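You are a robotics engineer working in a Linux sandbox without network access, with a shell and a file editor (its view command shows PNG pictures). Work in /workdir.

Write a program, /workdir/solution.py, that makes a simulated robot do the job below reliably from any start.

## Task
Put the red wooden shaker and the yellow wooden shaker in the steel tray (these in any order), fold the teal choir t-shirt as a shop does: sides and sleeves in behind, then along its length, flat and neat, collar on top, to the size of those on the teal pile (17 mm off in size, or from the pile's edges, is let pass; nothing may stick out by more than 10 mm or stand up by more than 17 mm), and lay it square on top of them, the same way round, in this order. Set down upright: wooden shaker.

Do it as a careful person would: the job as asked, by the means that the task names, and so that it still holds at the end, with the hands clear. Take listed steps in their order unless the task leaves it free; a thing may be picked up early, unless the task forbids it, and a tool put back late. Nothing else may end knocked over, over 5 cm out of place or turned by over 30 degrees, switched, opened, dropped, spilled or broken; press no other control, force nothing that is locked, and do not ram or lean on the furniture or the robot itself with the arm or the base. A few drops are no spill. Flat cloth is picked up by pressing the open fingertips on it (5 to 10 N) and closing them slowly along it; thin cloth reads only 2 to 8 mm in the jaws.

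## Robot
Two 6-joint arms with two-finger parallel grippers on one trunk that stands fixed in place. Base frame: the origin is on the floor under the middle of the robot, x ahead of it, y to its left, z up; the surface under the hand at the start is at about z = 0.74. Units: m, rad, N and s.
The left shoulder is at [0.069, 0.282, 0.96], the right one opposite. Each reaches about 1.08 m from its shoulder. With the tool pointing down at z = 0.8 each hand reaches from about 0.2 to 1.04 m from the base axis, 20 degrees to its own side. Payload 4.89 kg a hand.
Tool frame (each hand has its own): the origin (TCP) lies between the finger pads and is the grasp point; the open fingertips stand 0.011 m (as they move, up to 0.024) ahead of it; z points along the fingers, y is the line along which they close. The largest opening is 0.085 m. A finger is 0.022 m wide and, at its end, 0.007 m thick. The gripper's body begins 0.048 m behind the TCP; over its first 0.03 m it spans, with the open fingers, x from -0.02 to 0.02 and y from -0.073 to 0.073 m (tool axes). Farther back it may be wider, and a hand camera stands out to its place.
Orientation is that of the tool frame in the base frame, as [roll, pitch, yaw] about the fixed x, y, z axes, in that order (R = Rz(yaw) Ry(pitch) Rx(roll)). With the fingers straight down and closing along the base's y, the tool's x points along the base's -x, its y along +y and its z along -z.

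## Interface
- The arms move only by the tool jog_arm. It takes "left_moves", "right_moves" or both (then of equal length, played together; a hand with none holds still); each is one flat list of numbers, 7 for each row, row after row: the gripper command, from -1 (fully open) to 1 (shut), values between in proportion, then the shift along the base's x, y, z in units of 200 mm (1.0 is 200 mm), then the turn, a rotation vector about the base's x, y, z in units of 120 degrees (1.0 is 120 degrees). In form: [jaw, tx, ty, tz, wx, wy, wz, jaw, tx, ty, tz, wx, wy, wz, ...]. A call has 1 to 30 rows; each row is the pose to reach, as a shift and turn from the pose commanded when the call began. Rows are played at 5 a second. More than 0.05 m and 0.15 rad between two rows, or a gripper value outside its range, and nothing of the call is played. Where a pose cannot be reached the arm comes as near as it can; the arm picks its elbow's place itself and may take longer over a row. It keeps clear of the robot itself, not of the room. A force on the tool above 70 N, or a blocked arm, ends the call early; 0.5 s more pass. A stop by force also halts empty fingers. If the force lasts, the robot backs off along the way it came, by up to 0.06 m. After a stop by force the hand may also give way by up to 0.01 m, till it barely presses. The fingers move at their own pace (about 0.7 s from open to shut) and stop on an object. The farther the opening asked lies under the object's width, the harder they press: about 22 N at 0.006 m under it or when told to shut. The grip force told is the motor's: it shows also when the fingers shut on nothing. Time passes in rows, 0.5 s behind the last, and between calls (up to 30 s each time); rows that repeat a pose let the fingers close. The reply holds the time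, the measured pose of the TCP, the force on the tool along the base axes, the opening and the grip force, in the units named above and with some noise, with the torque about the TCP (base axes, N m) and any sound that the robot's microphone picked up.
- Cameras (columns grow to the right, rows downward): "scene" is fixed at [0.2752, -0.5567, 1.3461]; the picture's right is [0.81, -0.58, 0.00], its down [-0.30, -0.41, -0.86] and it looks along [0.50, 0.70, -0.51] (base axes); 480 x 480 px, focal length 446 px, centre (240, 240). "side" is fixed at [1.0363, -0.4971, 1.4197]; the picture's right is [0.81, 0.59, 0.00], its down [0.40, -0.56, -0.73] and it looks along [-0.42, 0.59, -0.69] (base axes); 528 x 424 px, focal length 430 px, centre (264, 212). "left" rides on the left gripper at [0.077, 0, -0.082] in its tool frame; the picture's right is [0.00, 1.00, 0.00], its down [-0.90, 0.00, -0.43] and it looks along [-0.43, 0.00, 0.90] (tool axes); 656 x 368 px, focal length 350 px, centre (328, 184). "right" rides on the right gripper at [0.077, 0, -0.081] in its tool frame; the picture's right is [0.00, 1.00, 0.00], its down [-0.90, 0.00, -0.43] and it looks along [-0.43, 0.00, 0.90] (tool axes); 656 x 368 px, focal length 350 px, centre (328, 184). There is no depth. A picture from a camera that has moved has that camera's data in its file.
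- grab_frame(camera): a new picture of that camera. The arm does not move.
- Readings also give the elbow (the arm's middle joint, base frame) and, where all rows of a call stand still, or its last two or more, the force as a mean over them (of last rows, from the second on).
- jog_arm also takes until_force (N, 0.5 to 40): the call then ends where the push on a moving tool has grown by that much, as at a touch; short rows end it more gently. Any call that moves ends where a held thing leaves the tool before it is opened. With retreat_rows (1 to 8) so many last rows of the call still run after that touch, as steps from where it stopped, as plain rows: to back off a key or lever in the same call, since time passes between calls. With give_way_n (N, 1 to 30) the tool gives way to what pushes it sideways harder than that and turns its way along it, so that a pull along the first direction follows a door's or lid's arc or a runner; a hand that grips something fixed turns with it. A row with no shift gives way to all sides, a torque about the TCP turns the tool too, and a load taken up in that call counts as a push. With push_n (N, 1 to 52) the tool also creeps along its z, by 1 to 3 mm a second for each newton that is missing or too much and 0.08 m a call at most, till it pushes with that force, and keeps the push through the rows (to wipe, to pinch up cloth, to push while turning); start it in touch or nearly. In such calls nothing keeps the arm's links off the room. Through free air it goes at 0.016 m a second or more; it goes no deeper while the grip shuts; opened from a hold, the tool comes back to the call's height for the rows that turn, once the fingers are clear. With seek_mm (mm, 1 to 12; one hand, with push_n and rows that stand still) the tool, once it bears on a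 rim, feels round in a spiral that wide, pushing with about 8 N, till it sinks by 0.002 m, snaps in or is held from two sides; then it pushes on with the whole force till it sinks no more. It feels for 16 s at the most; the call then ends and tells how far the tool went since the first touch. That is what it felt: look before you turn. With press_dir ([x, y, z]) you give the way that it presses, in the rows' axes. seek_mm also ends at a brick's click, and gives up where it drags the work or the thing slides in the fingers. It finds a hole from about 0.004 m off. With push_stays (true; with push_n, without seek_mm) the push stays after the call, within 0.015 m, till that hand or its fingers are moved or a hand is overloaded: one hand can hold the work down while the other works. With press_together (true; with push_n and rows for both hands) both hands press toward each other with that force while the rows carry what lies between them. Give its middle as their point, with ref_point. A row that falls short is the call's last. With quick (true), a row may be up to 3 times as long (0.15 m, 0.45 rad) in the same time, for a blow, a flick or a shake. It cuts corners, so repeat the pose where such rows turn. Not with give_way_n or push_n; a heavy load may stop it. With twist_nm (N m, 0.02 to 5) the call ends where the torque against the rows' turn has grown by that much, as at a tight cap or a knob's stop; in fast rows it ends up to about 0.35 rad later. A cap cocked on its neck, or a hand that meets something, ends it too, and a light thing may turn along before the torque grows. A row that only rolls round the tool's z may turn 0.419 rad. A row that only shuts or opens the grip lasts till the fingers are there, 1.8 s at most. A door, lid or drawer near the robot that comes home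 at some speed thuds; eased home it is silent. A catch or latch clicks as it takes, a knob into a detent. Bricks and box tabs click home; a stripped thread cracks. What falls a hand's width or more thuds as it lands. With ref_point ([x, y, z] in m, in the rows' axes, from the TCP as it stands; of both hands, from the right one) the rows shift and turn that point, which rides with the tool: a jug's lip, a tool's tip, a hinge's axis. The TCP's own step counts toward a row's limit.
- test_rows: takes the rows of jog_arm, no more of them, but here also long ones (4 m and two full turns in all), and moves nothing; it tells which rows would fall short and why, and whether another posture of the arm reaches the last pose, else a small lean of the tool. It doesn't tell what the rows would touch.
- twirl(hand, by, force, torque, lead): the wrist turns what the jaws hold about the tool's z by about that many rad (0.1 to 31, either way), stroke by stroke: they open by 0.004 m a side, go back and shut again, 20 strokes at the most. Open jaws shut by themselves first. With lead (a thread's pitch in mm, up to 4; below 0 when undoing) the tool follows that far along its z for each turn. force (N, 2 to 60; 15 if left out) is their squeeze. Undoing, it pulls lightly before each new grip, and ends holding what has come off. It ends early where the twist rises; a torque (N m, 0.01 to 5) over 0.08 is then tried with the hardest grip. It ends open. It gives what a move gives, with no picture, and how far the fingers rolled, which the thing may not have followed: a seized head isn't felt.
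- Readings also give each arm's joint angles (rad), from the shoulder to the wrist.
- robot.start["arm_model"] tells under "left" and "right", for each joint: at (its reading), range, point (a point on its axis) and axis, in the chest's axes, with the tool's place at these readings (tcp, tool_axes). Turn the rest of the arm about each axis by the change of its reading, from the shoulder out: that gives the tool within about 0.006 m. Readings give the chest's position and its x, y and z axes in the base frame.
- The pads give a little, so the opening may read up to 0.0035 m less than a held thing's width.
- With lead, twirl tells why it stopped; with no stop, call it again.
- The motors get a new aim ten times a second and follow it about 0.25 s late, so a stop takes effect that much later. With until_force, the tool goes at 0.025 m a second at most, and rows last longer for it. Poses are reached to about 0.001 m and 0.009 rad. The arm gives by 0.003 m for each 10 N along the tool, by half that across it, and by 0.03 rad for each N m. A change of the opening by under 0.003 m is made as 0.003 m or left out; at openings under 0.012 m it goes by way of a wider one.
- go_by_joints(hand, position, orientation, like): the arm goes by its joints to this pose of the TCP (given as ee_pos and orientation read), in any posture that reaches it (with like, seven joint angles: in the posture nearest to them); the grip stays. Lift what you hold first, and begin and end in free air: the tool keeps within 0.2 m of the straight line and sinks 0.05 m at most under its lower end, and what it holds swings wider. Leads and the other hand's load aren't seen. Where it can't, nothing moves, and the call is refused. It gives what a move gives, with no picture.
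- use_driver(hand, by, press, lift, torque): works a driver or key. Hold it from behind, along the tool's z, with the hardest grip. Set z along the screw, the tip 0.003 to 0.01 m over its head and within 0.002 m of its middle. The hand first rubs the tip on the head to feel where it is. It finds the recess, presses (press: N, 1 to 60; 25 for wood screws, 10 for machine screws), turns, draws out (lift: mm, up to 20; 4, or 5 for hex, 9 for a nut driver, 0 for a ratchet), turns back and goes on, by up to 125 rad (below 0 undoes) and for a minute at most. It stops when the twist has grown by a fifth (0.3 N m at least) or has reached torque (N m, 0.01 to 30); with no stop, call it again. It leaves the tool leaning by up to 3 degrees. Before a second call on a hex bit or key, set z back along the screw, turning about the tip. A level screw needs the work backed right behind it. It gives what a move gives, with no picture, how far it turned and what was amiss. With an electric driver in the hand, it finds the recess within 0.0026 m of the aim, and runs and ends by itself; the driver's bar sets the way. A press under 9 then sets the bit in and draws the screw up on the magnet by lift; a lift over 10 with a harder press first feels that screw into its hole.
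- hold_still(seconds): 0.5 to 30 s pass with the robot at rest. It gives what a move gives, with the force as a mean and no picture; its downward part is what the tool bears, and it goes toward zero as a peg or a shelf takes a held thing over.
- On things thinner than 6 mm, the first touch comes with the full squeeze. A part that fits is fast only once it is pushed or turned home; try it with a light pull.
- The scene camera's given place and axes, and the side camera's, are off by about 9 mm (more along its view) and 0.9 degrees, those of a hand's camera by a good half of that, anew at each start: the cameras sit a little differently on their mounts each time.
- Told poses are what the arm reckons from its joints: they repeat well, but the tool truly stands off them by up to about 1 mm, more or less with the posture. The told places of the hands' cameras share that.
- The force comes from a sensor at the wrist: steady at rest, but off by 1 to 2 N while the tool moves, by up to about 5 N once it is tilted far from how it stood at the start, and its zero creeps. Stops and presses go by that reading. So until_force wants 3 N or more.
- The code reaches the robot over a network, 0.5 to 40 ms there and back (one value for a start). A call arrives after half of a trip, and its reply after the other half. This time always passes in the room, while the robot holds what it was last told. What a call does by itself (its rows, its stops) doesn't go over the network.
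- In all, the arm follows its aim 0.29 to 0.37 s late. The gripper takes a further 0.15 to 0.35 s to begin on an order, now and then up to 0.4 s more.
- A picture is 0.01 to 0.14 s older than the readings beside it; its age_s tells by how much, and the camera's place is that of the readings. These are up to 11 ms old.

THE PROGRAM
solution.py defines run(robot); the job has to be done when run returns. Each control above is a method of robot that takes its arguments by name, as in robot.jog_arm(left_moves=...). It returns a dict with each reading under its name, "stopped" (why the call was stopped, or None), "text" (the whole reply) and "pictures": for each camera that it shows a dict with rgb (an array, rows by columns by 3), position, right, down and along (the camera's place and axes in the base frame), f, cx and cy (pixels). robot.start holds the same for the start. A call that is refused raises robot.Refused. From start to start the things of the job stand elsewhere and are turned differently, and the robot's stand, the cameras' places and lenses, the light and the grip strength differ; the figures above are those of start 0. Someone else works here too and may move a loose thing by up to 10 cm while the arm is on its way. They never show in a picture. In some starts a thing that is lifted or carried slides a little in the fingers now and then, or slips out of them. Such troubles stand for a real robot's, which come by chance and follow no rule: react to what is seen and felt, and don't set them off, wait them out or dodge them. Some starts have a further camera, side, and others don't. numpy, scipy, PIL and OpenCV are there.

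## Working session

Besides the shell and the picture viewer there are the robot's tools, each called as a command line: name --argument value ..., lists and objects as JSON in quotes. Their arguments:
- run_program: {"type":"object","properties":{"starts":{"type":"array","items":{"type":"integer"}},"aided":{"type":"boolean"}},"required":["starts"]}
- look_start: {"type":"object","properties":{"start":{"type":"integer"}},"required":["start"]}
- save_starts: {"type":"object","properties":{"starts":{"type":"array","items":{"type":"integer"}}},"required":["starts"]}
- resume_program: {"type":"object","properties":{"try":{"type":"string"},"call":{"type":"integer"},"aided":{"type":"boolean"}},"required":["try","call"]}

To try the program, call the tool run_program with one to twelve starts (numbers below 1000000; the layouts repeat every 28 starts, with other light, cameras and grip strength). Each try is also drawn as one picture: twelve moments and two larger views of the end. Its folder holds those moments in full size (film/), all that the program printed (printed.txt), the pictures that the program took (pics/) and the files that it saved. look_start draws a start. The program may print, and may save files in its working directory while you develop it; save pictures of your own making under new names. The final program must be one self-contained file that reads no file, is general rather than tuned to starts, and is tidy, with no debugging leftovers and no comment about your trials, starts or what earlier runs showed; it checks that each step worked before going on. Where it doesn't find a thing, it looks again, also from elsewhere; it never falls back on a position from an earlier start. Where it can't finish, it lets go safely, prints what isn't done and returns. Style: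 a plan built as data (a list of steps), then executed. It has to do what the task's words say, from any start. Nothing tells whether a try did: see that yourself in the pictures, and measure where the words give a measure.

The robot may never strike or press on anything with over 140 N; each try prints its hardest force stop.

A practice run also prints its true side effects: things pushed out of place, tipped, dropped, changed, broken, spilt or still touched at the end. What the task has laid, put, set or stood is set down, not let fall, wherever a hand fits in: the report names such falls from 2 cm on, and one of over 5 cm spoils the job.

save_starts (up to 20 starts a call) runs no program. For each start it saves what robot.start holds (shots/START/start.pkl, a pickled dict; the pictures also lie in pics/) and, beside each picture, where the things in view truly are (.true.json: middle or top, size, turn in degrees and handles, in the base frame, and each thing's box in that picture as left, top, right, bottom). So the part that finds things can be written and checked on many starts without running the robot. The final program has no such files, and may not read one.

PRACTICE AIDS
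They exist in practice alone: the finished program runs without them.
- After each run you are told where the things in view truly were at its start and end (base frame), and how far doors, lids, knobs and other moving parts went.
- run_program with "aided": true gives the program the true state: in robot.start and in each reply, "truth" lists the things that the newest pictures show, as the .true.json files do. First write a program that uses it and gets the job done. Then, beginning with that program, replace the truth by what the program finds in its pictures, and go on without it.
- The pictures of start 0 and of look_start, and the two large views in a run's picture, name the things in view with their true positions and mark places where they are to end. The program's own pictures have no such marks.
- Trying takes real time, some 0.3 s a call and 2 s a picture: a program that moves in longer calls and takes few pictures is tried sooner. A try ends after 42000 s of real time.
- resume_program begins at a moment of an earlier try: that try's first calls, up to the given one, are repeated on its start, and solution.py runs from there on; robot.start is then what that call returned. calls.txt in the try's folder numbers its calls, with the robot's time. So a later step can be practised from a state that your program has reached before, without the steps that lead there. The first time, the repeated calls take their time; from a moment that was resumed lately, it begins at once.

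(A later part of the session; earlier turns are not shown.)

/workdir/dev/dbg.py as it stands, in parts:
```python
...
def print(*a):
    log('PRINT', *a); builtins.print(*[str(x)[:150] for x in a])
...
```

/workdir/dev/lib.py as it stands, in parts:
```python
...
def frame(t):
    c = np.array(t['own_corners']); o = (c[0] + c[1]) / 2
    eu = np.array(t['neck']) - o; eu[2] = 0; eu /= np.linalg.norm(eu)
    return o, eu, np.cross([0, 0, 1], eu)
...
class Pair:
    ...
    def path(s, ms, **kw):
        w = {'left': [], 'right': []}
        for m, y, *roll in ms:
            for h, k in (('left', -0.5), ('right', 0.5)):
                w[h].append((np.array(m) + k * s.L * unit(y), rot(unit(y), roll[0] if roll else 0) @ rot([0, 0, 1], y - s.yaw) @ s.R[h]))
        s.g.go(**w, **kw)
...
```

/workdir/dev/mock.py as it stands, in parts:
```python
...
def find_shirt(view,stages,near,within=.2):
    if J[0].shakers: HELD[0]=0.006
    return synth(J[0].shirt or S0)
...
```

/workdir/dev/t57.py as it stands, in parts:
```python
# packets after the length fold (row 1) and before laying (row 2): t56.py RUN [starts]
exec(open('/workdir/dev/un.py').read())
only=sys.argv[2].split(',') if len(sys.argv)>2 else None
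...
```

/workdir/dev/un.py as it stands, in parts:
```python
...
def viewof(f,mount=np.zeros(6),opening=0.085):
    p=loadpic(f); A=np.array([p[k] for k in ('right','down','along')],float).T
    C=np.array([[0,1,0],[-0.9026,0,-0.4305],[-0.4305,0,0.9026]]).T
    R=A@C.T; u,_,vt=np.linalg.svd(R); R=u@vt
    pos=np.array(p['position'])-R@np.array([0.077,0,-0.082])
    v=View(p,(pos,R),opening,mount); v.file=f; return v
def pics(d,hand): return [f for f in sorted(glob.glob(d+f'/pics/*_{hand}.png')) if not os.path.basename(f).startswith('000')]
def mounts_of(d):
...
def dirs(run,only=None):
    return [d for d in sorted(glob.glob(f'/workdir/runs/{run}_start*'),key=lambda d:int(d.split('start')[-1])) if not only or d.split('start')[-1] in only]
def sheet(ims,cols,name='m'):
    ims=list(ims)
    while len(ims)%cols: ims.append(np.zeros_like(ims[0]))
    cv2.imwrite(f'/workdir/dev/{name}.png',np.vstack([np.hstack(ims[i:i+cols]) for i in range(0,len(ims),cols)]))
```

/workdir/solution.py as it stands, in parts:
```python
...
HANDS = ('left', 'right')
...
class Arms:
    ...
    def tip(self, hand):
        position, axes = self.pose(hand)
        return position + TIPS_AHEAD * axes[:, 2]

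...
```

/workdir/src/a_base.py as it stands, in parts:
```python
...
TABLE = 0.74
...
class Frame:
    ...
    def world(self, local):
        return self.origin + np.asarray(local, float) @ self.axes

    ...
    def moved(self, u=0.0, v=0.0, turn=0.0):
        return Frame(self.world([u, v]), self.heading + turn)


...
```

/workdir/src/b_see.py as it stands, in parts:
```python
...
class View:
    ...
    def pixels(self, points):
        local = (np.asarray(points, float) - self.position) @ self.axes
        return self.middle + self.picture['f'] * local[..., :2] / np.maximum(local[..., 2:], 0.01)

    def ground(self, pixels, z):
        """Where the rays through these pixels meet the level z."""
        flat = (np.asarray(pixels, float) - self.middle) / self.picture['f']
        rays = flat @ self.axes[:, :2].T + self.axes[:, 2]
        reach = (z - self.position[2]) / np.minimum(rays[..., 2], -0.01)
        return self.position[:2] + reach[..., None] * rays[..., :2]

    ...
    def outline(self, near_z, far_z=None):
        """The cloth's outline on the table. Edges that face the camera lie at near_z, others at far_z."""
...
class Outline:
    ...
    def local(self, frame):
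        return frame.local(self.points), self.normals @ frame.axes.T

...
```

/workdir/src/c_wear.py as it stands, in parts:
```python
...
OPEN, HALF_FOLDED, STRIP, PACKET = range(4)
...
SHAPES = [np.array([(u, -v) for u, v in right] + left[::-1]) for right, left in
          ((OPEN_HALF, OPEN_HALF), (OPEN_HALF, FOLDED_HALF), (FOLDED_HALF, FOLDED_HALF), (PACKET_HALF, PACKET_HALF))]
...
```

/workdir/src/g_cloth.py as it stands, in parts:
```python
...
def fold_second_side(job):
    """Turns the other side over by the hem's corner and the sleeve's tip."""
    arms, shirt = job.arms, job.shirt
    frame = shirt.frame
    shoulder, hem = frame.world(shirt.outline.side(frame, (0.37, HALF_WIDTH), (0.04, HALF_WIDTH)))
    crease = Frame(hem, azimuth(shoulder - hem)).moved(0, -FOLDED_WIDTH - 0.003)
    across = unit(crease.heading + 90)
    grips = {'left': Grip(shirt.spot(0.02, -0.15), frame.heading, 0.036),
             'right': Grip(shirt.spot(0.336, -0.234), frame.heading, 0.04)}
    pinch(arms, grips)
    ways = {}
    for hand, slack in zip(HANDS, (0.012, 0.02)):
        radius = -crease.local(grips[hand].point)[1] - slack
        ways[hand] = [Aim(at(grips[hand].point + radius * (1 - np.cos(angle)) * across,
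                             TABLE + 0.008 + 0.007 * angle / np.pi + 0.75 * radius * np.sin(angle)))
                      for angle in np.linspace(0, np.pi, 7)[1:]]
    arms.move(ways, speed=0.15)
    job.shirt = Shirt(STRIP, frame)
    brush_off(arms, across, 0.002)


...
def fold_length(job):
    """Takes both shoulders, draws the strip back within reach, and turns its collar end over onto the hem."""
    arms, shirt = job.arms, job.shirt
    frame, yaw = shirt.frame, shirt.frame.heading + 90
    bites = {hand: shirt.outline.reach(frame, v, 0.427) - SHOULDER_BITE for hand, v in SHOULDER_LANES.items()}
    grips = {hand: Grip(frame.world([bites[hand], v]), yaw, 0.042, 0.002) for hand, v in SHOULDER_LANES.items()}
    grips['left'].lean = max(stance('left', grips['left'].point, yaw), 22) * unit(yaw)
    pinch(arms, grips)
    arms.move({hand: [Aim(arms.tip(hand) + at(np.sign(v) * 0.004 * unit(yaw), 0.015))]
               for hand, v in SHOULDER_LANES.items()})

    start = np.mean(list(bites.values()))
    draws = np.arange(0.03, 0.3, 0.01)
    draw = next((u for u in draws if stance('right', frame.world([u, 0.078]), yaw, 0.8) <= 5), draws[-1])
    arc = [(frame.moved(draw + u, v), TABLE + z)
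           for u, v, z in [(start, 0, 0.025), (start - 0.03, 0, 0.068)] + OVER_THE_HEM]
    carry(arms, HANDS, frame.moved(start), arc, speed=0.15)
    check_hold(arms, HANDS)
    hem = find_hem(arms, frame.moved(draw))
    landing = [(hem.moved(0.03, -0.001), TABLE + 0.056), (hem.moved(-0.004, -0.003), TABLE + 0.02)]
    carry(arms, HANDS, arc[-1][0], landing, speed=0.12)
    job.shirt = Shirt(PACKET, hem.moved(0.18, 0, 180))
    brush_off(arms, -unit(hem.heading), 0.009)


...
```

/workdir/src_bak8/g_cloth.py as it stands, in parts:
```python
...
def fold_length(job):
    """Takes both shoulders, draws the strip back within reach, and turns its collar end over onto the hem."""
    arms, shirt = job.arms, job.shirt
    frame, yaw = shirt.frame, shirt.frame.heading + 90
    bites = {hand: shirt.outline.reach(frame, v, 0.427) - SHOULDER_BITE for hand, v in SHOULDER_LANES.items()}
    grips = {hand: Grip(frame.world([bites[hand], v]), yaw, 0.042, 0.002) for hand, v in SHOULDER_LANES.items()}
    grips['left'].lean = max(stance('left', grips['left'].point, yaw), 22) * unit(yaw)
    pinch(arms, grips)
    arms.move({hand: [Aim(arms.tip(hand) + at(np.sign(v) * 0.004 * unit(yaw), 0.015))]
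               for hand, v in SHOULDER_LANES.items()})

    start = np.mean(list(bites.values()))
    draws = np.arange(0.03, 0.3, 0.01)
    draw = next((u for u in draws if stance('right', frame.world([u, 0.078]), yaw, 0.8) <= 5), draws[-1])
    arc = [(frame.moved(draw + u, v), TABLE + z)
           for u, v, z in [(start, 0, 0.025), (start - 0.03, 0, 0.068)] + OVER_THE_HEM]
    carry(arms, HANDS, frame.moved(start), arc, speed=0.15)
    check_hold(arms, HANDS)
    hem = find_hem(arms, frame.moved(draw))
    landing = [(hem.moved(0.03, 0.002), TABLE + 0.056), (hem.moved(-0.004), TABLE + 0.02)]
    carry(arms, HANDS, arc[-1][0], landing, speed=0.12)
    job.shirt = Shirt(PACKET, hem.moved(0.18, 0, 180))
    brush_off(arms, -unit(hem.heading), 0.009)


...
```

```bash
cd /workdir && cat src/b_see.py
```

```text
# ---------------------------------------------------------------- pictures

class View:
    """A hand camera's picture. The mount is how far the camera sits off its given place."""

    def __init__(self, picture, pose, opening, mount):
        self.picture = picture
        self.rgb = cv2.GaussianBlur(picture['rgb'].astype(np.float32), (0, 0), 0.8)
        self.middle = np.array([picture['cx'], picture['cy']]) - 0.5
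        self.remount(mount)
        self.clear = self._clear_of_fingers(pose, opening)
        red, green, blue = cv2.split(self.rgb)
        teal = ((green - red) / (green + red + 20) > 0.07).astype(np.uint8)
        self.teal = cv2.morphologyEx(teal, cv2.MORPH_OPEN, disc(3))
        among_teal = cv2.morphologyEx(self.teal, cv2.MORPH_CLOSE, disc(25)) > 0
        pale = (blue > 0.66 * red) & (red > 1.5 * np.median(red[self.teal > 0]) if self.teal.any() else False)
        self.lettering = among_teal & pale & (red > 0.8 * green)

    def remount(self, mount):
        given = np.array([self.picture[key] for key in ('right', 'down', 'along')], float).T
        self.position = np.array(self.picture['position'], float) + given @ mount[:3]
        self.axes = given @ Rotation.from_rotvec(mount[3:]).as_matrix()

    def pixels(self, points):
        local = (np.asarray(points, float) - self.position) @ self.axes
        return self.middle + self.picture['f'] * local[..., :2] / np.maximum(local[..., 2:], 0.01)

    def ground(self, pixels, z):
        """Where the rays through these pixels meet the level z."""
        flat = (np.asarray(pixels, float) - self.middle) / self.picture['f']
        rays = flat @ self.axes[:, :2].T + self.axes[:, 2]
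        reach = (z - self.position[2]) / np.minimum(rays[..., 2], -0.01)
        return self.position[:2] + reach[..., None] * rays[..., :2]

    def sample(self, image, points):
        """The image's values at points in the room; zero outside of the picture."""
        pixels = self.pixels(points).astype(np.float32)
        rows = pixels.reshape(-1, pixels.shape[-2], 2)
        return cv2.remap(image, rows, None, cv2.INTER_LINEAR).reshape(pixels.shape[:-1] + image.shape[2:])

    def _clear_of_fingers(self, pose, opening):
        position, orientation = pose
        clear = np.zeros(self.rgb.shape[:2], np.uint8)
        clear[3:-3, 3:-3] = 1
        inner, tip = opening / 2 - 0.004, 0.026 - 0.013 * (opening / 0.085) ** 2
        finger = [(x, y, z) for x in (-0.014, 0.014) for y, z in
                  ((inner, tip), (inner + 0.014, tip), (inner, -0.04), (inner + 0.034, -0.04))]
        for side in (-1, 1):
            corners = self.pixels(position + (np.array(finger) * (1, side, 1)) @ orientation.T)
            cv2.fillConvexPoly(clear, cv2.convexHull(corners.astype(np.int32)), 0)
        return clear

    def tints(self):
        """How much redder and how much bluer than the table top each pixel is."""
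        red, green, blue = cv2.split(np.log(cv2.GaussianBlur(self.rgb, (0, 0), 1.0) + 4))
        redness, blueness = red - green, blue - green
        wood = (self.clear > 0) & (abs(redness - 0.32) < 0.14) & (abs(blueness + 0.6) < 0.25)
        if wood.sum() < 500:
            raise Trouble('the table is not in view')
        return redness - np.median(redness[wood]), blueness - np.median(blueness[wood])

    def paint(self, colour):
        redness, blueness = self.tints()
        if colour == 'red':
            pale_with_glare = (redness > 0.05) & (blueness > 0.42)
            painted = (redness > 0.22) | pale_with_glare
        else:
            painted = (3 * redness + blueness < -0.5) & (blueness < 0.05) & (abs(redness + 0.1) < 0.25)
        painted = cv2.morphologyEx(painted.astype(np.uint8) & self.clear, cv2.MORPH_OPEN, disc(5))
        return cv2.morphologyEx(painted, cv2.MORPH_CLOSE, disc(13))

    def cloth(self):
        """The teal patches, with their prints filled in, as contours."""
        closed = cv2.morphologyEx(self.teal | self.lettering, cv2.MORPH_CLOSE, disc(5))
        return [contour[:, 0] for contour in outer_contours(closed) if cv2.contourArea(contour) > 1500]

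    def cloth_edge(self):
        """Pixels on the cloth's visible outline, and for each a pixel just outside of it."""
        edge, outside = [np.zeros((0, 2))], [np.zeros((0, 2))]
        for contour in self.cloth():
            along = (np.roll(contour, -4, 0) - np.roll(contour, 4, 0)).astype(float)
            normal = along[:, ::-1] * (-1, 1) / np.maximum(norm(along), 1e-6)[:, None]
            seen = self.clear[contour[:, 1], contour[:, 0]] > 0
            edge.append((contour + 0.5 * normal)[seen][::2])
            outside.append((contour + 1.5 * normal)[seen][::2])
        return np.vstack(edge), np.vstack(outside)

    def outline(self, near_z, far_z=None):
        """The cloth's outline on the table. Edges that face the camera lie at near_z, others at far_z."""
        edge, outside = self.cloth_edge()
        points = self.ground(edge, near_z)
        along = self.ground(edge + (outside - edge)[:, ::-1] * (1, -1), near_z) - points
        normals = along[:, ::-1] * (1, -1) / np.maximum(norm(along), 1e-9)[:, None]
        normals *= np.sign(np.sum(normals * (self.ground(outside, near_z) - points), axis=1))[:, None]
        if far_z is not None:
            away = np.sum(normals * (points - self.position[:2]), axis=1) > 0
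            points[away] = self.ground(edge[away], far_z)
        return Outline(points, normals)

    def logos(self):
        """The rims, in pixels, of the whole yellow discs that lie on teal cloth."""
        red, green, blue = cv2.split(self.rgb)
        on_cloth = np.zeros_like(self.teal)
        cv2.drawContours(on_cloth, self.cloth(), -1, 1, cv2.FILLED)
        yellow = (on_cloth > 0) & (red > green) & (red - blue > 0.3 * red + 10)
        rims = []
        for contour in outer_contours(yellow.astype(np.uint8)):
            rim = cv2.convexHull(contour)[:, 0].astype(float)
            area = cv2.contourArea(self.ground(rim, TABLE + 0.02).astype(np.float32))
            if 0.55 < area / (np.pi * LOGO_RADIUS ** 2) < 1.4:
                rims.append(rim)
        return rims

    def logo_places(self, z):
        return [centroid(self.ground(rim, z)) for rim in self.logos()]


def disc(size):
    return cv2.getStructuringElement(cv2.MORPH_ELLIPSE, (size, size))


def outer_contours(mask):
    return cv2.findContours(mask, cv2.RETR_EXTERNAL, cv2.CHAIN_APPROX_NONE)[0]


def centroid(polygon):
    moments = cv2.moments((polygon * 1000).astype(np.float32))
    return np.array([moments['m10'], moments['m01']]) / moments['m00'] / 1000


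def edge_gaps(polygon, points, normals):
    """For each point: how far it lies outside of, and how far from, the nearest edge that faces its way."""
    along = np.roll(polygon, -1, 0) - polygon
    outward = along[:, ::-1] * (1, -1) / norm(along)[:, None]
    offsets = points[:, None] - polygon
    share = np.clip(np.sum(offsets * along, axis=2) / norm(along) ** 2, 0, 1)
    distance = norm(offsets - share[..., None] * along) + (normals @ outward.T < 0.6)
    nearest, rows = distance.argmin(axis=1), np.arange(len(points))
    return np.sum(offsets[rows, nearest] * outward[nearest], axis=1), distance[rows, nearest], outward[nearest]


@dataclass
class Outline:
    """Points along the edge of cloth, each with its outward direction."""
    points: np.ndarray
    normals: np.ndarray

    def __add__(self, other):
        return Outline(np.vstack([self.points, other.points]), np.vstack([self.normals, other.normals]))

    def local(self, frame):
        return frame.local(self.points), self.normals @ frame.axes.T

    def around(self, point, radius):
        near = norm(self.points - point) < radius
        return Outline(self.points[near], self.normals[near])

    def fit(self, polygon, frame, gates=(0.08, 0.05, 0.03, 0.02, 0.012, 0.008, 0.008)):
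        """Moves the frame till the polygon in it lies on the outline."""
        for gate in np.repeat(gates, 2):
            points, normals = self.local(frame)
            gap, distance, outward = edge_gaps(polygon, points, normals)
            weight = np.clip(1 - (distance / gate) ** 2, 0, 1)[:, None]
            lever = points[:, 0] * outward[:, 1] - points[:, 1] * outward[:, 0]
            system = np.column_stack([outward, lever]) * weight
            u, v, turn = np.linalg.solve(system.T @ system + np.diag([1, 1, 0.02]), system.T @ (gap * weight[:, 0]))
            frame = frame.moved(u, v, np.degrees(turn))
        return frame

    def cover(self, polygon, frame, within=0.008):
        """The share of the polygon's edge that the outline runs along."""
        ends = np.roll(polygon, -1, 0)
        marks = np.vstack([np.linspace(a, b, int(norm(b - a) / 0.01) + 1, endpoint=False)
                           for a, b in zip(polygon, ends)])
        if not len(self.points):
            return 0.0
        return float(np.mean(norm(marks[:, None] - frame.local(self.points)).min(axis=1) < within))

    def side(self, frame, start, end, gate=0.03):
        """The straight edge near the one from start to end (cloth on its left), as its two ends."""
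        start, end = np.array(start, float), np.array(end, float)
        length = norm(end - start)
        edge = Frame(frame.world(start), frame.heading + azimuth(end - start))
        points, normals = self.local(edge)
        along, across = points[(points[:, 0] > 0) & (points[:, 0] < length)
                               & (abs(points[:, 1]) < gate) & (normals[:, 1] < -0.8)].T
        if len(along) < 8 or np.ptp(along) < 0.3 * length:
            raise Trouble('an edge of the cloth is not where it should be')
        line = np.array([0.0, np.median(across)])
        for scale in (0.01, 0.006, 0.004, 0.003):
            line = np.polyfit(along, across, 1, w=1 / (1 + ((across - np.polyval(line, along)) / scale) ** 2))
        return frame.local(edge.world([(s, np.polyval(line, s)) for s in (0, length)]))

    def farthest(self, frame, v, half_width, u_range):
        """How far along u the cloth reaches in the lane about v."""
        u, across = frame.local(self.points).T
        lane = u[(abs(across - v) < half_width) & (u > u_range[0]) & (u < u_range[1])]
        if len(lane) < 2:
            raise Trouble('an end of the cloth is not where it should be')
        return float(np.sort(lane)[-2])

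    def reach(self, frame, v, usual):
        """Where the end of the cloth crosses the lane about v; as usual, if it is not seen there."""
        u, across = frame.local(self.points).T
        lane = u[(abs(across - v) < 0.006) & (abs(u - usual) < 0.025) & (self.normals @ unit(frame.heading) > 0.5)]
        return float(np.median(lane)) if len(lane) else usual
```

```bash
cd /workdir && cat > dev/t60.py <<'EOF'
# strips before the length fold, with widths: t60.py RUN [starts]
exec(open('/workdir/dev/un.py').read())
only=sys.argv[2].split(',') if len(sys.argv)>2 else None
ims=[]; rows=[]
for d in dirs(sys.argv[1],only):
    s=d.split('start')[-1]; M=mounts_of(d); allp=sorted(pics(d,'right')+pics(d,'left')); num=lambda f:int(os.path.basename(f)[:3])
    ii=[i for i in range(len(allp)-1) if 'left' in allp[i] and 'right' in allp[i+1] and num(allp[i+1])==num(allp[i])+1]
    if not ii: continue
    i=ii[-1]; f=allp[i-1]; v=viewof(f,M['right'])
    try: sh=find_shirt(v,[STRIP],v.ground(np.array([328,184.]),TABLE),.2)
    except Trouble: sh=None
    if not sh: print(s,'none'); continue
    P,Nn=sh.outline.local(sh.frame); w=[]
    for u in (.02,.06,.12,.2,.28,.34,.39):
        k=abs(P[:,0]-u)<.015
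        l=P[k&(Nn[:,1]>.7)&(abs(P[:,1]-.095)<.03),1]; r=P[k&(Nn[:,1]<-.7)&(abs(P[:,1]+.095)<.03),1]
        w.append(1000*(np.median(l)-np.median(r)) if len(l) and len(r) else np.nan)
    rows.append(w); print(s,np.round(w))
    F=sh.frame.moved(.22); res=.001; V,U=np.meshgrid(.133-res*np.arange(266),.26-res*np.arange(520)); W=F.world(np.stack([U,V],-1))
    im=cv2.remap(v.picture['rgb'],v.pixels(np.dstack([W,np.full(U.shape,TABLE+.006)])).astype('f4'),None,cv2.INTER_CUBIC)[...,::-1].copy()
    im=cv2.convertScaleAbs(im,alpha=135/np.median(im[...,1][im[...,1]>0]))
    cv2.polylines(im,[(((.133,.26)-(SHAPES[STRIP]-(.22,0))[:,::-1])/res).astype(np.int32)],True,(255,255,255),1)
    cv2.putText(im,f"{s}",(4,14),0,0.5,(0,255,255)); ims.append(im)
print('mean',np.round(np.nanmean(rows,0),1),'sd',np.round(np.nanstd(rows,0),1))
sheet(ims,6)
EOF
python dev/t60.py 038; python dev/t60.py 040
```

```text
281 [185. 185. 186. 185. 180. 180. 183.]
282 [172. 178. 182. 183. 179. 179. 183.]
284 [180. 182. 186. 185. 180. 181. 186.]
285 [180. 182. 181. 182. 177. 177. 185.]
286 [181. 183. 183. 185. 178. 179. 180.]
288 [185. 183. 184. 186. 179. 177. 183.]
291 [181. 183. 182. 184. 179. 180. 185.]
292 [176. 181. 185. 183. 176. 178. 185.]
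294 [184. 186. 185. 185. 180. 182. 182.]
297 [177. 181. 185. 184. 179. 179. 180.]
300 [183. 185. 185. 184. 179. 179. 182.]
304 [180. 181. 184. 182. 181. 180. 181.]
mean [180.3 182.6 184.1 183.9 178.8 179.3 182.9] sd [3.7 2.2 1.5 1.2 1.4 1.6 1.9]
411 [178. 180. 184. 182. 180. 180. 180.]
412 [184. 185. 185. 186. 180. 179. 182.]
416 [174. 179. 181. 182. 178. 180. 187.]
419 [184. 184. 184. 184. 180. 179. 179.]
422 [183. 183. 184. 184. 180. 180. 185.]
423 [180. 181. 181. 182. 176. 178. 181.]
425 [180. 182. 184. 185. 179. 181. 182.]
429 [186. 184. 186. 185. 180. 181. 182.]
433 [183. 183. 183. 183. 179. 181. 182.]
437 [190. 192. 192. 187. 182. 181. 180.]
441 [185. 187. 187. 188. 185. 188. 192.]
446 [172. 175. 182. 185. 179. 181. 183.]
mean [181.5 183.  184.4 184.6 179.7 180.6 182.9] sd [4.9 4.1 2.9 1.9 2.  2.4 3.4]
```

View /workdir/dev/m.png

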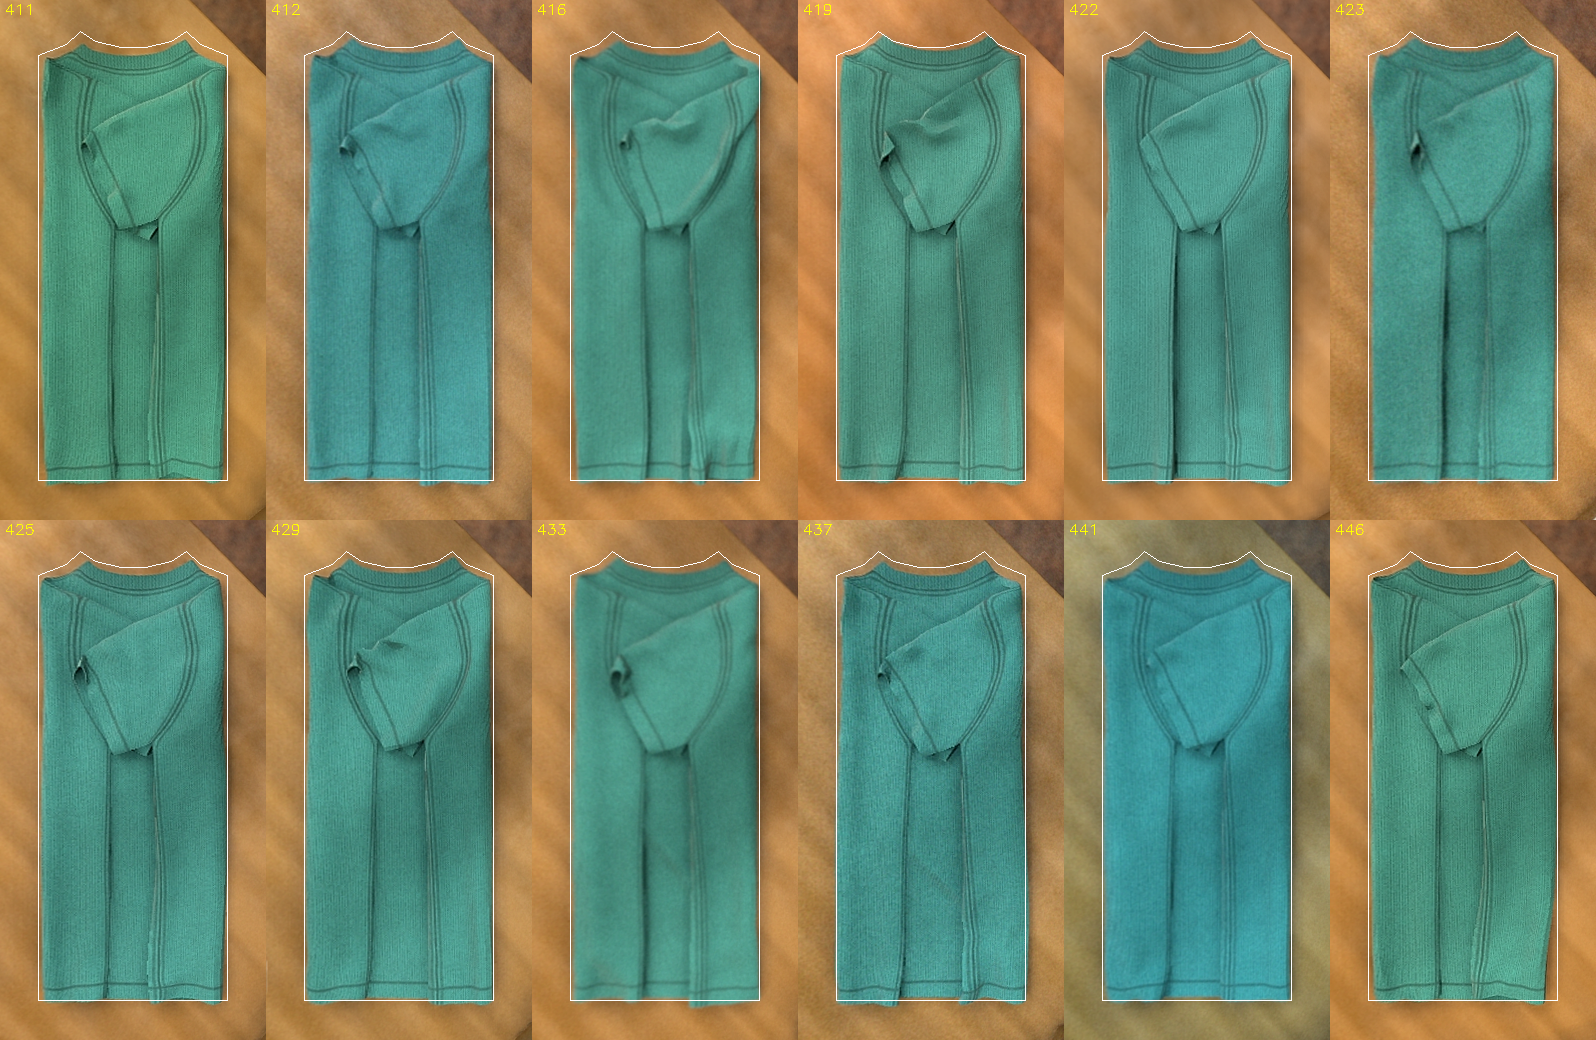

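```bash
cd /workdir && python - <<'EOF'
p='src/g_cloth.py'; s=open(p).read()
a="landing = [(hem.moved(0.03, -0.001), TABLE + 0.056), (hem.moved(-0.004, -0.003), TABLE + 0.02)]"
b="landing = [(hem.moved(0.03, 0.002), TABLE + 0.056), (hem.moved(-0.004), TABLE + 0.02)]"
assert a in s; s=s.replace(a,b)
a="zip(HANDS, (0.012, 0.02))"; b="zip(HANDS, (0.009, 0.022))"
assert a in s; s=s.replace(a,b)
a='''    """Turns the other side over by the hem's corner and the sleeve's tip."""'''
b='''    """Turns the other side over by the hem's corner and the sleeve's tip, so that the strip narrows toward the hem."""'''
assert a in s; s=s.replace(a,b)
open(p,'w').write(s)
EOF
cat src/*.py > solution.py; awk 'length>120' solution.py; cp solution.py dev/solution_041.py; rm -rf src_bak10; cp -r src src_bak10; timeout 500 python dev/mock.py 0 24 | tail; python -c "print([(s,s%28) for s in (504,505,508,510,511,512,514,515,516,518,519,520,522,526,527,529)])"
```

```text
0 The job is done.
   calls 115 t 226
24 The job is done.
   calls 108 t 215
[(504, 0), (505, 1), (508, 4), (510, 6), (511, 7), (512, 8), (514, 10), (515, 11), (516, 12), (518, 14), (519, 15), (520, 16), (522, 18), (526, 22), (527, 23), (529, 25)]
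```

View /workdir/runs/040_start425/film.png

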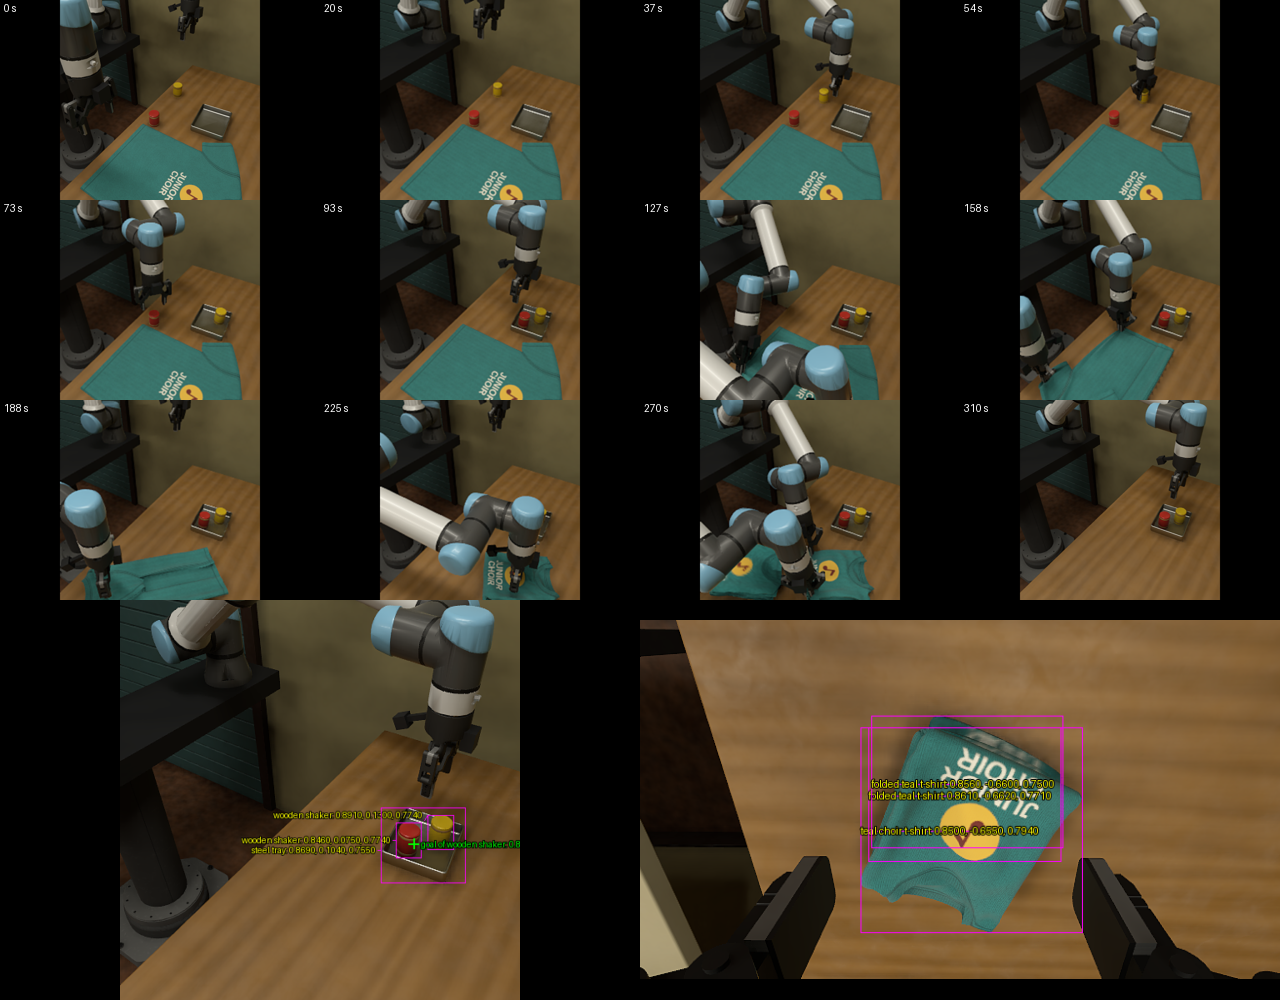

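run_program --starts '[504,505,508,510,511,512,514,516,518,519,522,527]'

```text
start 504: the program ran to its end; ended at 283 s after 159 calls; force stops 0; side effects: none; picture: runs/041_start504/film.png
truly, at the start (base frame, m): wooden shaker middle [0.662, 0.059, 0.77], turned -112.0 degrees; choir tray top [0.825, 0.125, 0.744], turned -78.0 degrees; wooden shaker middle [0.667, 0.221, 0.77], turned -91.0 degrees; teal choir t-shirt middle [0.882, -0.23, 0.742], its own corners (two of the hem, then the upper outer ends) [[0.65, -0.064, 0.742], [0.651, -0.397, 0.742], [0.997, -0.482, 0.743], [0.996, 0.023, 0.743]], the middle of its top edge [1.085, -0.23, 0.742], 100% lying open; steel tray middle [0.825, 0.125, 0.755], turned -78.0 degrees
truly, at the end (base frame, m): wooden shaker middle [0.853, 0.103, 0.774], turned -69.0 degrees; choir tray top [0.825, 0.125, 0.744], turned -78.0 degrees; wooden shaker middle [0.793, 0.141, 0.774], turned -63.0 degrees; teal choir t-shirt middle [0.879, -0.641, 0.793], its own corners (two of the hem, then the upper outer ends) [[0.961, -0.62, 0.792], [0.939, -0.684, 0.789], [0.948, -0.611, 0.8], [0.909, -0.682, 0.79]], the middle of its top edge [0.992, -0.678, 0.783], 29% lying open; steel tray middle [0.825, 0.125, 0.755], turned -78.0 degrees; folded teal t-shirt middle [0.894, -0.644, 0.771], turned -107.0 degrees; folded teal t-shirt middle [0.889, -0.647, 0.75], turned -109.0 degrees
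The job is done.

start 505: the program ran to its end; ended at 283 s after 154 calls; force stops 0; side effects: none; picture: runs/041_start505/film.png
truly, at the start (base frame, m): wooden shaker middle [0.69, 0.114, 0.77], turned 63.0 degrees; choir tray top [0.882, 0.179, 0.744], turned -120.0 degrees; wooden shaker middle [0.701, 0.212, 0.77], turned -56.0 degrees; teal choir t-shirt middle [0.867, -0.204, 0.742], its own corners (two of the hem, then the upper outer ends) [[0.639, -0.033, 0.742], [0.632, -0.366, 0.742], [0.977, -0.459, 0.743], [0.986, 0.045, 0.743]], the middle of its top edge [1.07, -0.208, 0.742], 100% lying open; folded teal t-shirt middle [0.758, -0.6, 0.771], turned -85.0 degrees; folded teal t-shirt middle [0.759, -0.593, 0.75], turned -87.0 degrees
truly, at the end (base frame, m): wooden shaker middle [0.847, 0.167, 0.774], turned 59.0 degrees; choir tray top [0.882, 0.179, 0.744], turned -120.0 degrees; wooden shaker middle [0.915, 0.189, 0.774], turned -52.0 degrees; teal choir t-shirt middle [0.742, -0.592, 0.793], its own corners (two of the hem, then the upper outer ends) [[0.829, -0.562, 0.791], [0.837, -0.611, 0.796], [0.78, -0.544, 0.803], [0.743, -0.537, 0.79]], the middle of its top edge [0.848, -0.599, 0.788], 27% lying open; steel tray middle [0.882, 0.179, 0.755], turned -120.0 degrees; folded teal t-shirt middle [0.753, -0.594, 0.771], turned -87.0 degrees; folded teal t-shirt middle [0.755, -0.594, 0.75], turned -88.0 degrees
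The job is done.

start 508: the program ran to its end; ended at 282 s after 159 calls; force stops 0; side effects: none; picture: runs/041_start508/film.png
truly, at the start (base frame, m): wooden shaker middle [0.711, 0.088, 0.77], turned -154.0 degrees; choir tray top [0.861, 0.188, 0.744], turned -104.0 degrees; wooden shaker middle [0.719, 0.255, 0.77], turned -54.0 degrees; teal choir t-shirt middle [0.893, -0.209, 0.742], its own corners (two of the hem, then the upper outer ends) [[0.668, -0.033, 0.742], [0.655, -0.366, 0.742], [0.997, -0.465, 0.743], [1.018, 0.039, 0.743]], the middle of its top edge [1.096, -0.217, 0.742], 100% lying open; steel tray middle [0.861, 0.188, 0.755], turned -104.0 degrees
truly, at the end (base frame, m): wooden shaker middle [0.828, 0.167, 0.774], turned -140.0 degrees; choir tray top [0.861, 0.188, 0.744], turned -104.0 degrees; wooden shaker middle [0.889, 0.205, 0.774], turned -54.0 degrees; teal choir t-shirt middle [0.885, -0.636, 0.793], its own corners (two of the hem, then the upper outer ends) [[0.975, -0.611, 0.796], [0.974, -0.672, 0.789], [0.926, -0.585, 0.797], [0.922, -0.652, 0.786]], the middle of its top edge [0.992, -0.645, 0.783], 27% lying open; steel tray middle [0.861, 0.188, 0.755], turned -104.0 degrees; folded teal t-shirt middle [0.897, -0.641, 0.771], turned -95.0 degrees; folded teal t-shirt middle [0.895, -0.649, 0.75], turned -96.0 degrees
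The job is done.

start 510: the program ran to its end; ended at 296 s after 159 calls; force stops 0; side effects: none; picture: runs/041_start510/film.png
truly, at the start (base frame, m): wooden shaker middle [0.727, 0.045, 0.77], turned -112.0 degrees; choir tray top [0.865, 0.194, 0.744], turned -76.0 degrees; wooden shaker middle [0.701, 0.197, 0.77], turned -55.0 degrees; teal choir t-shirt middle [0.862, -0.162, 0.742], its own corners (two of the hem, then the upper outer ends) [[0.625, -0.004, 0.742], [0.637, -0.337, 0.742], [0.986, -0.41, 0.743], [0.968, 0.094, 0.743]], the middle of its top edge [1.065, -0.155, 0.742], 100% lying open; steel tray middle [0.865, 0.194, 0.755], turned -76.0 degrees
truly, at the end (base frame, m): wooden shaker middle [0.846, 0.164, 0.774], turned -67.0 degrees; choir tray top [0.865, 0.194, 0.744], turned -76.0 degrees; wooden shaker middle [0.884, 0.225, 0.774], turned -22.0 degrees; teal choir t-shirt middle [0.893, -0.614, 0.793], its own corners (two of the hem, then the upper outer ends) [[0.973, -0.564, 0.793], [0.97, -0.622, 0.788], [0.931, -0.556, 0.799], [0.945, -0.642, 0.791]], the middle of its top edge [1.004, -0.59, 0.783], 28% lying open; steel tray middle [0.865, 0.194, 0.755], turned -76.0 degrees; folded teal t-shirt middle [0.903, -0.607, 0.771], turned -79.0 degrees; folded teal t-shirt middle [0.905, -0.607, 0.75], turned -78.0 degrees
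The job is done.

start 511: the program ran to its end; ended at 297 s after 159 calls; force stops 0; side effects: none; picture: runs/041_start511/film.png
truly, at the start (base frame, m): wooden shaker middle [0.7, 0.102, 0.77], turned -71.0 degrees; choir tray top [0.861, 0.131, 0.744], turned -83.0 degrees; wooden shaker middle [0.697, 0.204, 0.77], turned -92.0 degrees; teal choir t-shirt middle [0.858, -0.208, 0.742], its own corners (two of the hem, then the upper outer ends) [[0.622, -0.049, 0.742], [0.631, -0.381, 0.742], [0.98, -0.457, 0.743], [0.965, 0.047, 0.743]], the middle of its top edge [1.061, -0.202, 0.742], 100% lying open; steel tray middle [0.861, 0.131, 0.755], turned -83.0 degrees
truly, at the end (base frame, m): wooden shaker middle [0.888, 0.108, 0.774], turned -37.0 degrees; choir tray top [0.861, 0.131, 0.744], turned -83.0 degrees; wooden shaker middle [0.832, 0.152, 0.774], turned -66.0 degrees; teal choir t-shirt middle [0.862, -0.651, 0.793], its own corners (two of the hem, then the upper outer ends) [[0.954, -0.653, 0.792], [0.932, -0.706, 0.789], [0.923, -0.618, 0.796], [0.867, -0.663, 0.786]], the middle of its top edge [0.969, -0.687, 0.783], 29% lying open; steel tray middle [0.861, 0.131, 0.755], turned -83.0 degrees; folded teal t-shirt middle [0.875, -0.653, 0.771], turned -109.0 degrees; folded teal t-shirt middle [0.871, -0.654, 0.75], turned -111.0 degrees
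The job is done.

start 512: the program ran to its end; ended at 294 s after 161 calls; force stops 0; side effects: none; picture: runs/041_start512/film.png
truly, at the start (base frame, m): wooden shaker middle [0.691, 0.031, 0.77], turned -102.0 degrees; choir tray top [0.856, 0.115, 0.744], turned -111.0 degrees; wooden shaker middle [0.708, 0.236, 0.77], turned -60.0 degrees; teal choir t-shirt middle [0.878, -0.203, 0.742], its own corners (two of the hem, then the upper outer ends) [[0.648, -0.034, 0.742], [0.645, -0.367, 0.742], [0.99, -0.457, 0.743], [0.995, 0.048, 0.743]], the middle of its top edge [1.081, -0.206, 0.742], 100% lying open; steel tray middle [0.856, 0.115, 0.755], turned -111.0 degrees; folded teal t-shirt middle [0.842, -0.643, 0.771], turned -118.0 degrees; folded teal t-shirt middle [0.84, -0.634, 0.75], turned -120.0 degrees
truly, at the end (base frame, m): wooden shaker middle [0.87, 0.082, 0.774], turned -93.0 degrees; choir tray top [0.856, 0.115, 0.744], turned -111.0 degrees; wooden shaker middle [0.84, 0.147, 0.774], turned -65.0 degrees; teal choir t-shirt middle [0.828, -0.631, 0.794], its own corners (two of the hem, then the upper outer ends) [[0.917, -0.635, 0.792], [0.88, -0.685, 0.788], [0.899, -0.627, 0.806], [0.836, -0.608, 0.787]], the middle of its top edge [0.93, -0.686, 0.783], 29% lying open; steel tray middle [0.856, 0.115, 0.755], turned -111.0 degrees; folded teal t-shirt middle [0.839, -0.635, 0.771], turned -118.0 degrees; folded teal t-shirt middle [0.834, -0.631, 0.75], turned -120.0 degrees
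The job is done.

start 514: the program ran to its end; ended at 333 s after 188 calls; force stops 0; side effects: none; picture: runs/041_start514/film.png
truly, at the start (base frame, m): wooden shaker middle [0.809, -0.069, 0.77], turned -83.0 degrees; choir tray top [0.877, 0.063, 0.744], turned -97.0 degrees; wooden shaker middle [0.661, 0.166, 0.77], turned -97.0 degrees; teal choir t-shirt middle [0.862, -0.261, 0.742], its own corners (two of the hem, then the upper outer ends) [[0.628, -0.098, 0.742], [0.633, -0.431, 0.742], [0.981, -0.512, 0.743], [0.972, -0.007, 0.743]], the middle of its top edge [1.065, -0.258, 0.742], 100% lying open; steel tray middle [0.877, 0.063, 0.755], turned -97.0 degrees
truly, at the end (base frame, m): wooden shaker middle [0.895, 0.034, 0.774], turned -56.0 degrees; choir tray top [0.877, 0.063, 0.744], turned -97.0 degrees; wooden shaker middle [0.853, 0.09, 0.774], turned -83.0 degrees; teal choir t-shirt middle [0.84, -0.717, 0.794], its own corners (two of the hem, then the upper outer ends) [[0.91, -0.656, 0.795], [0.938, -0.706, 0.791], [0.859, -0.66, 0.807], [0.827, -0.674, 0.791]], the middle of its top edge [0.947, -0.694, 0.784], 28% lying open; steel tray middle [0.877, 0.063, 0.755], turned -97.0 degrees; folded teal t-shirt middle [0.854, -0.715, 0.771], turned -69.0 degrees; folded teal t-shirt middle [0.856, -0.721, 0.75], turned -69.0 degrees
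put the shakers in the tray: the yellow shaker was put back
The job is done.

start 516: the program ran to its end; ended at 307 s after 159 calls; force stops 0; side effects: none; picture: runs/041_start516/film.png
truly, at the start (base frame, m): wooden shaker middle [0.643, 0.035, 0.77], turned -109.0 degrees; choir tray top [0.886, 0.217, 0.744], turned -65.0 degrees; wooden shaker middle [0.744, 0.194, 0.77], turned -94.0 degrees; teal choir t-shirt middle [0.873, -0.171, 0.742], its own corners (two of the hem, then the upper outer ends) [[0.637, -0.012, 0.742], [0.647, -0.344, 0.742], [0.995, -0.42, 0.743], [0.98, 0.084, 0.743]], the middle of its top edge [1.076, -0.165, 0.742], 100% lying open; steel tray middle [0.886, 0.217, 0.755], turned -65.0 degrees
truly, at the end (base frame, m): wooden shaker middle [0.873, 0.182, 0.774], turned -49.0 degrees; choir tray top [0.886, 0.217, 0.744], turned -65.0 degrees; wooden shaker middle [0.897, 0.249, 0.774], turned -50.0 degrees; teal choir t-shirt middle [0.911, -0.607, 0.792], its own corners (two of the hem, then the upper outer ends) [[0.996, -0.599, 0.791], [0.976, -0.647, 0.792], [0.971, -0.571, 0.795], [0.948, -0.666, 0.793]], the middle of its top edge [1.019, -0.641, 0.783], 28% lying open; steel tray middle [0.886, 0.217, 0.755], turned -65.0 degrees; folded teal t-shirt middle [0.923, -0.606, 0.771], turned -105.0 degrees; folded teal t-shirt middle [0.921, -0.611, 0.75], turned -107.0 degrees
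The job is done.

start 518: the program ran to its end; ended at 326 s after 182 calls; force stops 0; side effects: none; picture: runs/041_start518/film.png
truly, at the start (base frame, m): wooden shaker middle [0.729, 0.029, 0.77], turned -92.0 degrees; choir tray top [0.916, 0.179, 0.744], turned -64.0 degrees; wooden shaker middle [0.653, 0.165, 0.77], turned -116.0 degrees; teal choir t-shirt middle [0.883, -0.214, 0.742], its own corners (two of the hem, then the upper outer ends) [[0.65, -0.05, 0.742], [0.653, -0.383, 0.742], [1.0, -0.465, 0.743], [0.995, 0.039, 0.743]], the middle of its top edge [1.086, -0.212, 0.742], 100% lying open; steel tray middle [0.916, 0.179, 0.755], turned -64.0 degrees
truly, at the end (base frame, m): wooden shaker middle [0.948, 0.167, 0.774], turned -36.0 degrees; choir tray top [0.916, 0.179, 0.744], turned -64.0 degrees; wooden shaker middle [0.88, 0.188, 0.774], turned -108.0 degrees; teal choir t-shirt middle [0.902, -0.6, 0.793], its own corners (two of the hem, then the upper outer ends) [[0.98, -0.591, 0.79], [0.974, -0.642, 0.795], [0.956, -0.558, 0.795], [0.952, -0.647, 0.794]], the middle of its top edge [1.006, -0.635, 0.783], 28% lying open; steel tray middle [0.916, 0.179, 0.755], turned -64.0 degrees; folded teal t-shirt middle [0.912, -0.602, 0.771], turned -102.0 degrees; folded teal t-shirt middle [0.909, -0.61, 0.75], turned -103.0 degrees
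put the shakers in the tray: the yellow shaker was put back
The job is done.

start 519: the program ran to its end; ended at 281 s after 153 calls; force stops 0; side effects: none; picture: runs/041_start519/film.png
truly, at the start (base frame, m): wooden shaker middle [0.801, 0.065, 0.77], turned -71.0 degrees; choir tray top [0.822, 0.191, 0.744], turned -90.0 degrees; wooden shaker middle [0.654, 0.152, 0.77], turned -21.0 degrees; teal choir t-shirt middle [0.866, -0.23, 0.742], its own corners (two of the hem, then the upper outer ends) [[0.635, -0.064, 0.742], [0.634, -0.397, 0.742], [0.981, -0.483, 0.743], [0.981, 0.022, 0.743]], the middle of its top edge [1.069, -0.23, 0.742], 100% lying open; steel tray middle [0.822, 0.191, 0.755], turned -90.0 degrees; folded teal t-shirt middle [0.782, -0.627, 0.771], turned -69.0 degrees; folded teal t-shirt middle [0.779, -0.623, 0.75], turned -71.0 degrees
truly, at the end (base frame, m): wooden shaker middle [0.846, 0.214, 0.774], turned -16.0 degrees; choir tray top [0.822, 0.191, 0.744], turned -90.0 degrees; wooden shaker middle [0.794, 0.164, 0.774], turned 3.0 degrees; teal choir t-shirt middle [0.763, -0.622, 0.793], its own corners (two of the hem, then the upper outer ends) [[0.834, -0.579, 0.792], [0.848, -0.618, 0.789], [0.799, -0.572, 0.806], [0.747, -0.584, 0.791]], the middle of its top edge [0.868, -0.585, 0.783], 28% lying open; steel tray middle [0.822, 0.191, 0.755], turned -90.0 degrees; folded teal t-shirt middle [0.777, -0.621, 0.771], turned -73.0 degrees; folded teal t-shirt middle [0.776, -0.621, 0.75], turned -73.0 degrees
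The job is done.

start 522: the program ran to its end; ended at 301 s after 159 calls; force stops 0; side effects: none; picture: runs/041_start522/film.png
truly, at the start (base frame, m): wooden shaker middle [0.644, 0.085, 0.77], turned -106.0 degrees; choir tray top [0.875, 0.169, 0.744], turned -75.0 degrees; wooden shaker middle [0.638, 0.194, 0.77], turned -85.0 degrees; teal choir t-shirt middle [0.836, -0.219, 0.742], its own corners (two of the hem, then the upper outer ends) [[0.609, -0.045, 0.742], [0.6, -0.378, 0.742], [0.944, -0.474, 0.743], [0.958, 0.03, 0.743]], the middle of its top edge [1.039, -0.224, 0.742], 100% lying open
truly, at the end (base frame, m): wooden shaker middle [0.855, 0.137, 0.774], turned -60.0 degrees; choir tray top [0.875, 0.169, 0.744], turned -75.0 degrees; wooden shaker middle [0.892, 0.199, 0.774], turned -49.0 degrees; teal choir t-shirt middle [0.832, -0.637, 0.792], its own corners (two of the hem, then the upper outer ends) [[0.923, -0.62, 0.792], [0.91, -0.667, 0.791], [0.884, -0.592, 0.795], [0.869, -0.681, 0.79]], the middle of its top edge [0.944, -0.652, 0.783], 28% lying open; steel tray middle [0.875, 0.169, 0.755], turned -75.0 degrees; folded teal t-shirt middle [0.845, -0.634, 0.771], turned -96.0 degrees; folded teal t-shirt middle [0.843, -0.642, 0.75], turned -98.0 degrees
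The job is done.

start 527: the program ran to its end; ended at 293 s after 159 calls; force stops 0; side effects: none; picture: runs/041_start527/film.png
truly, at the start (base frame, m): wooden shaker middle [0.637, 0.1, 0.77], turned -90.0 degrees; choir tray top [0.91, 0.18, 0.744], turned -96.0 degrees; wooden shaker middle [0.725, 0.06, 0.77], turned -104.0 degrees; teal choir t-shirt middle [0.833, -0.222, 0.742], its own corners (two of the hem, then the upper outer ends) [[0.602, -0.055, 0.742], [0.601, -0.388, 0.742], [0.947, -0.475, 0.743], [0.949, 0.029, 0.743]], the middle of its top edge [1.036, -0.223, 0.742], 100% lying open; steel tray middle [0.91, 0.18, 0.755], turned -96.0 degrees
truly, at the end (base frame, m): wooden shaker middle [0.882, 0.156, 0.774], turned -66.0 degrees; choir tray top [0.91, 0.18, 0.744], turned -96.0 degrees; wooden shaker middle [0.936, 0.202, 0.774], turned -80.0 degrees; teal choir t-shirt middle [0.875, -0.613, 0.795], its own corners (two of the hem, then the upper outer ends) [[0.957, -0.59, 0.79], [0.962, -0.637, 0.79], [0.921, -0.561, 0.804], [0.863, -0.6, 0.794]], the middle of its top edge [0.991, -0.618, 0.783], 28% lying open; steel tray middle [0.91, 0.18, 0.755], turned -96.0 degrees; folded teal t-shirt middle [0.889, -0.616, 0.771], turned -89.0 degrees; folded teal t-shirt middle [0.889, -0.62, 0.75], turned -90.0 degrees
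The job is done.
```

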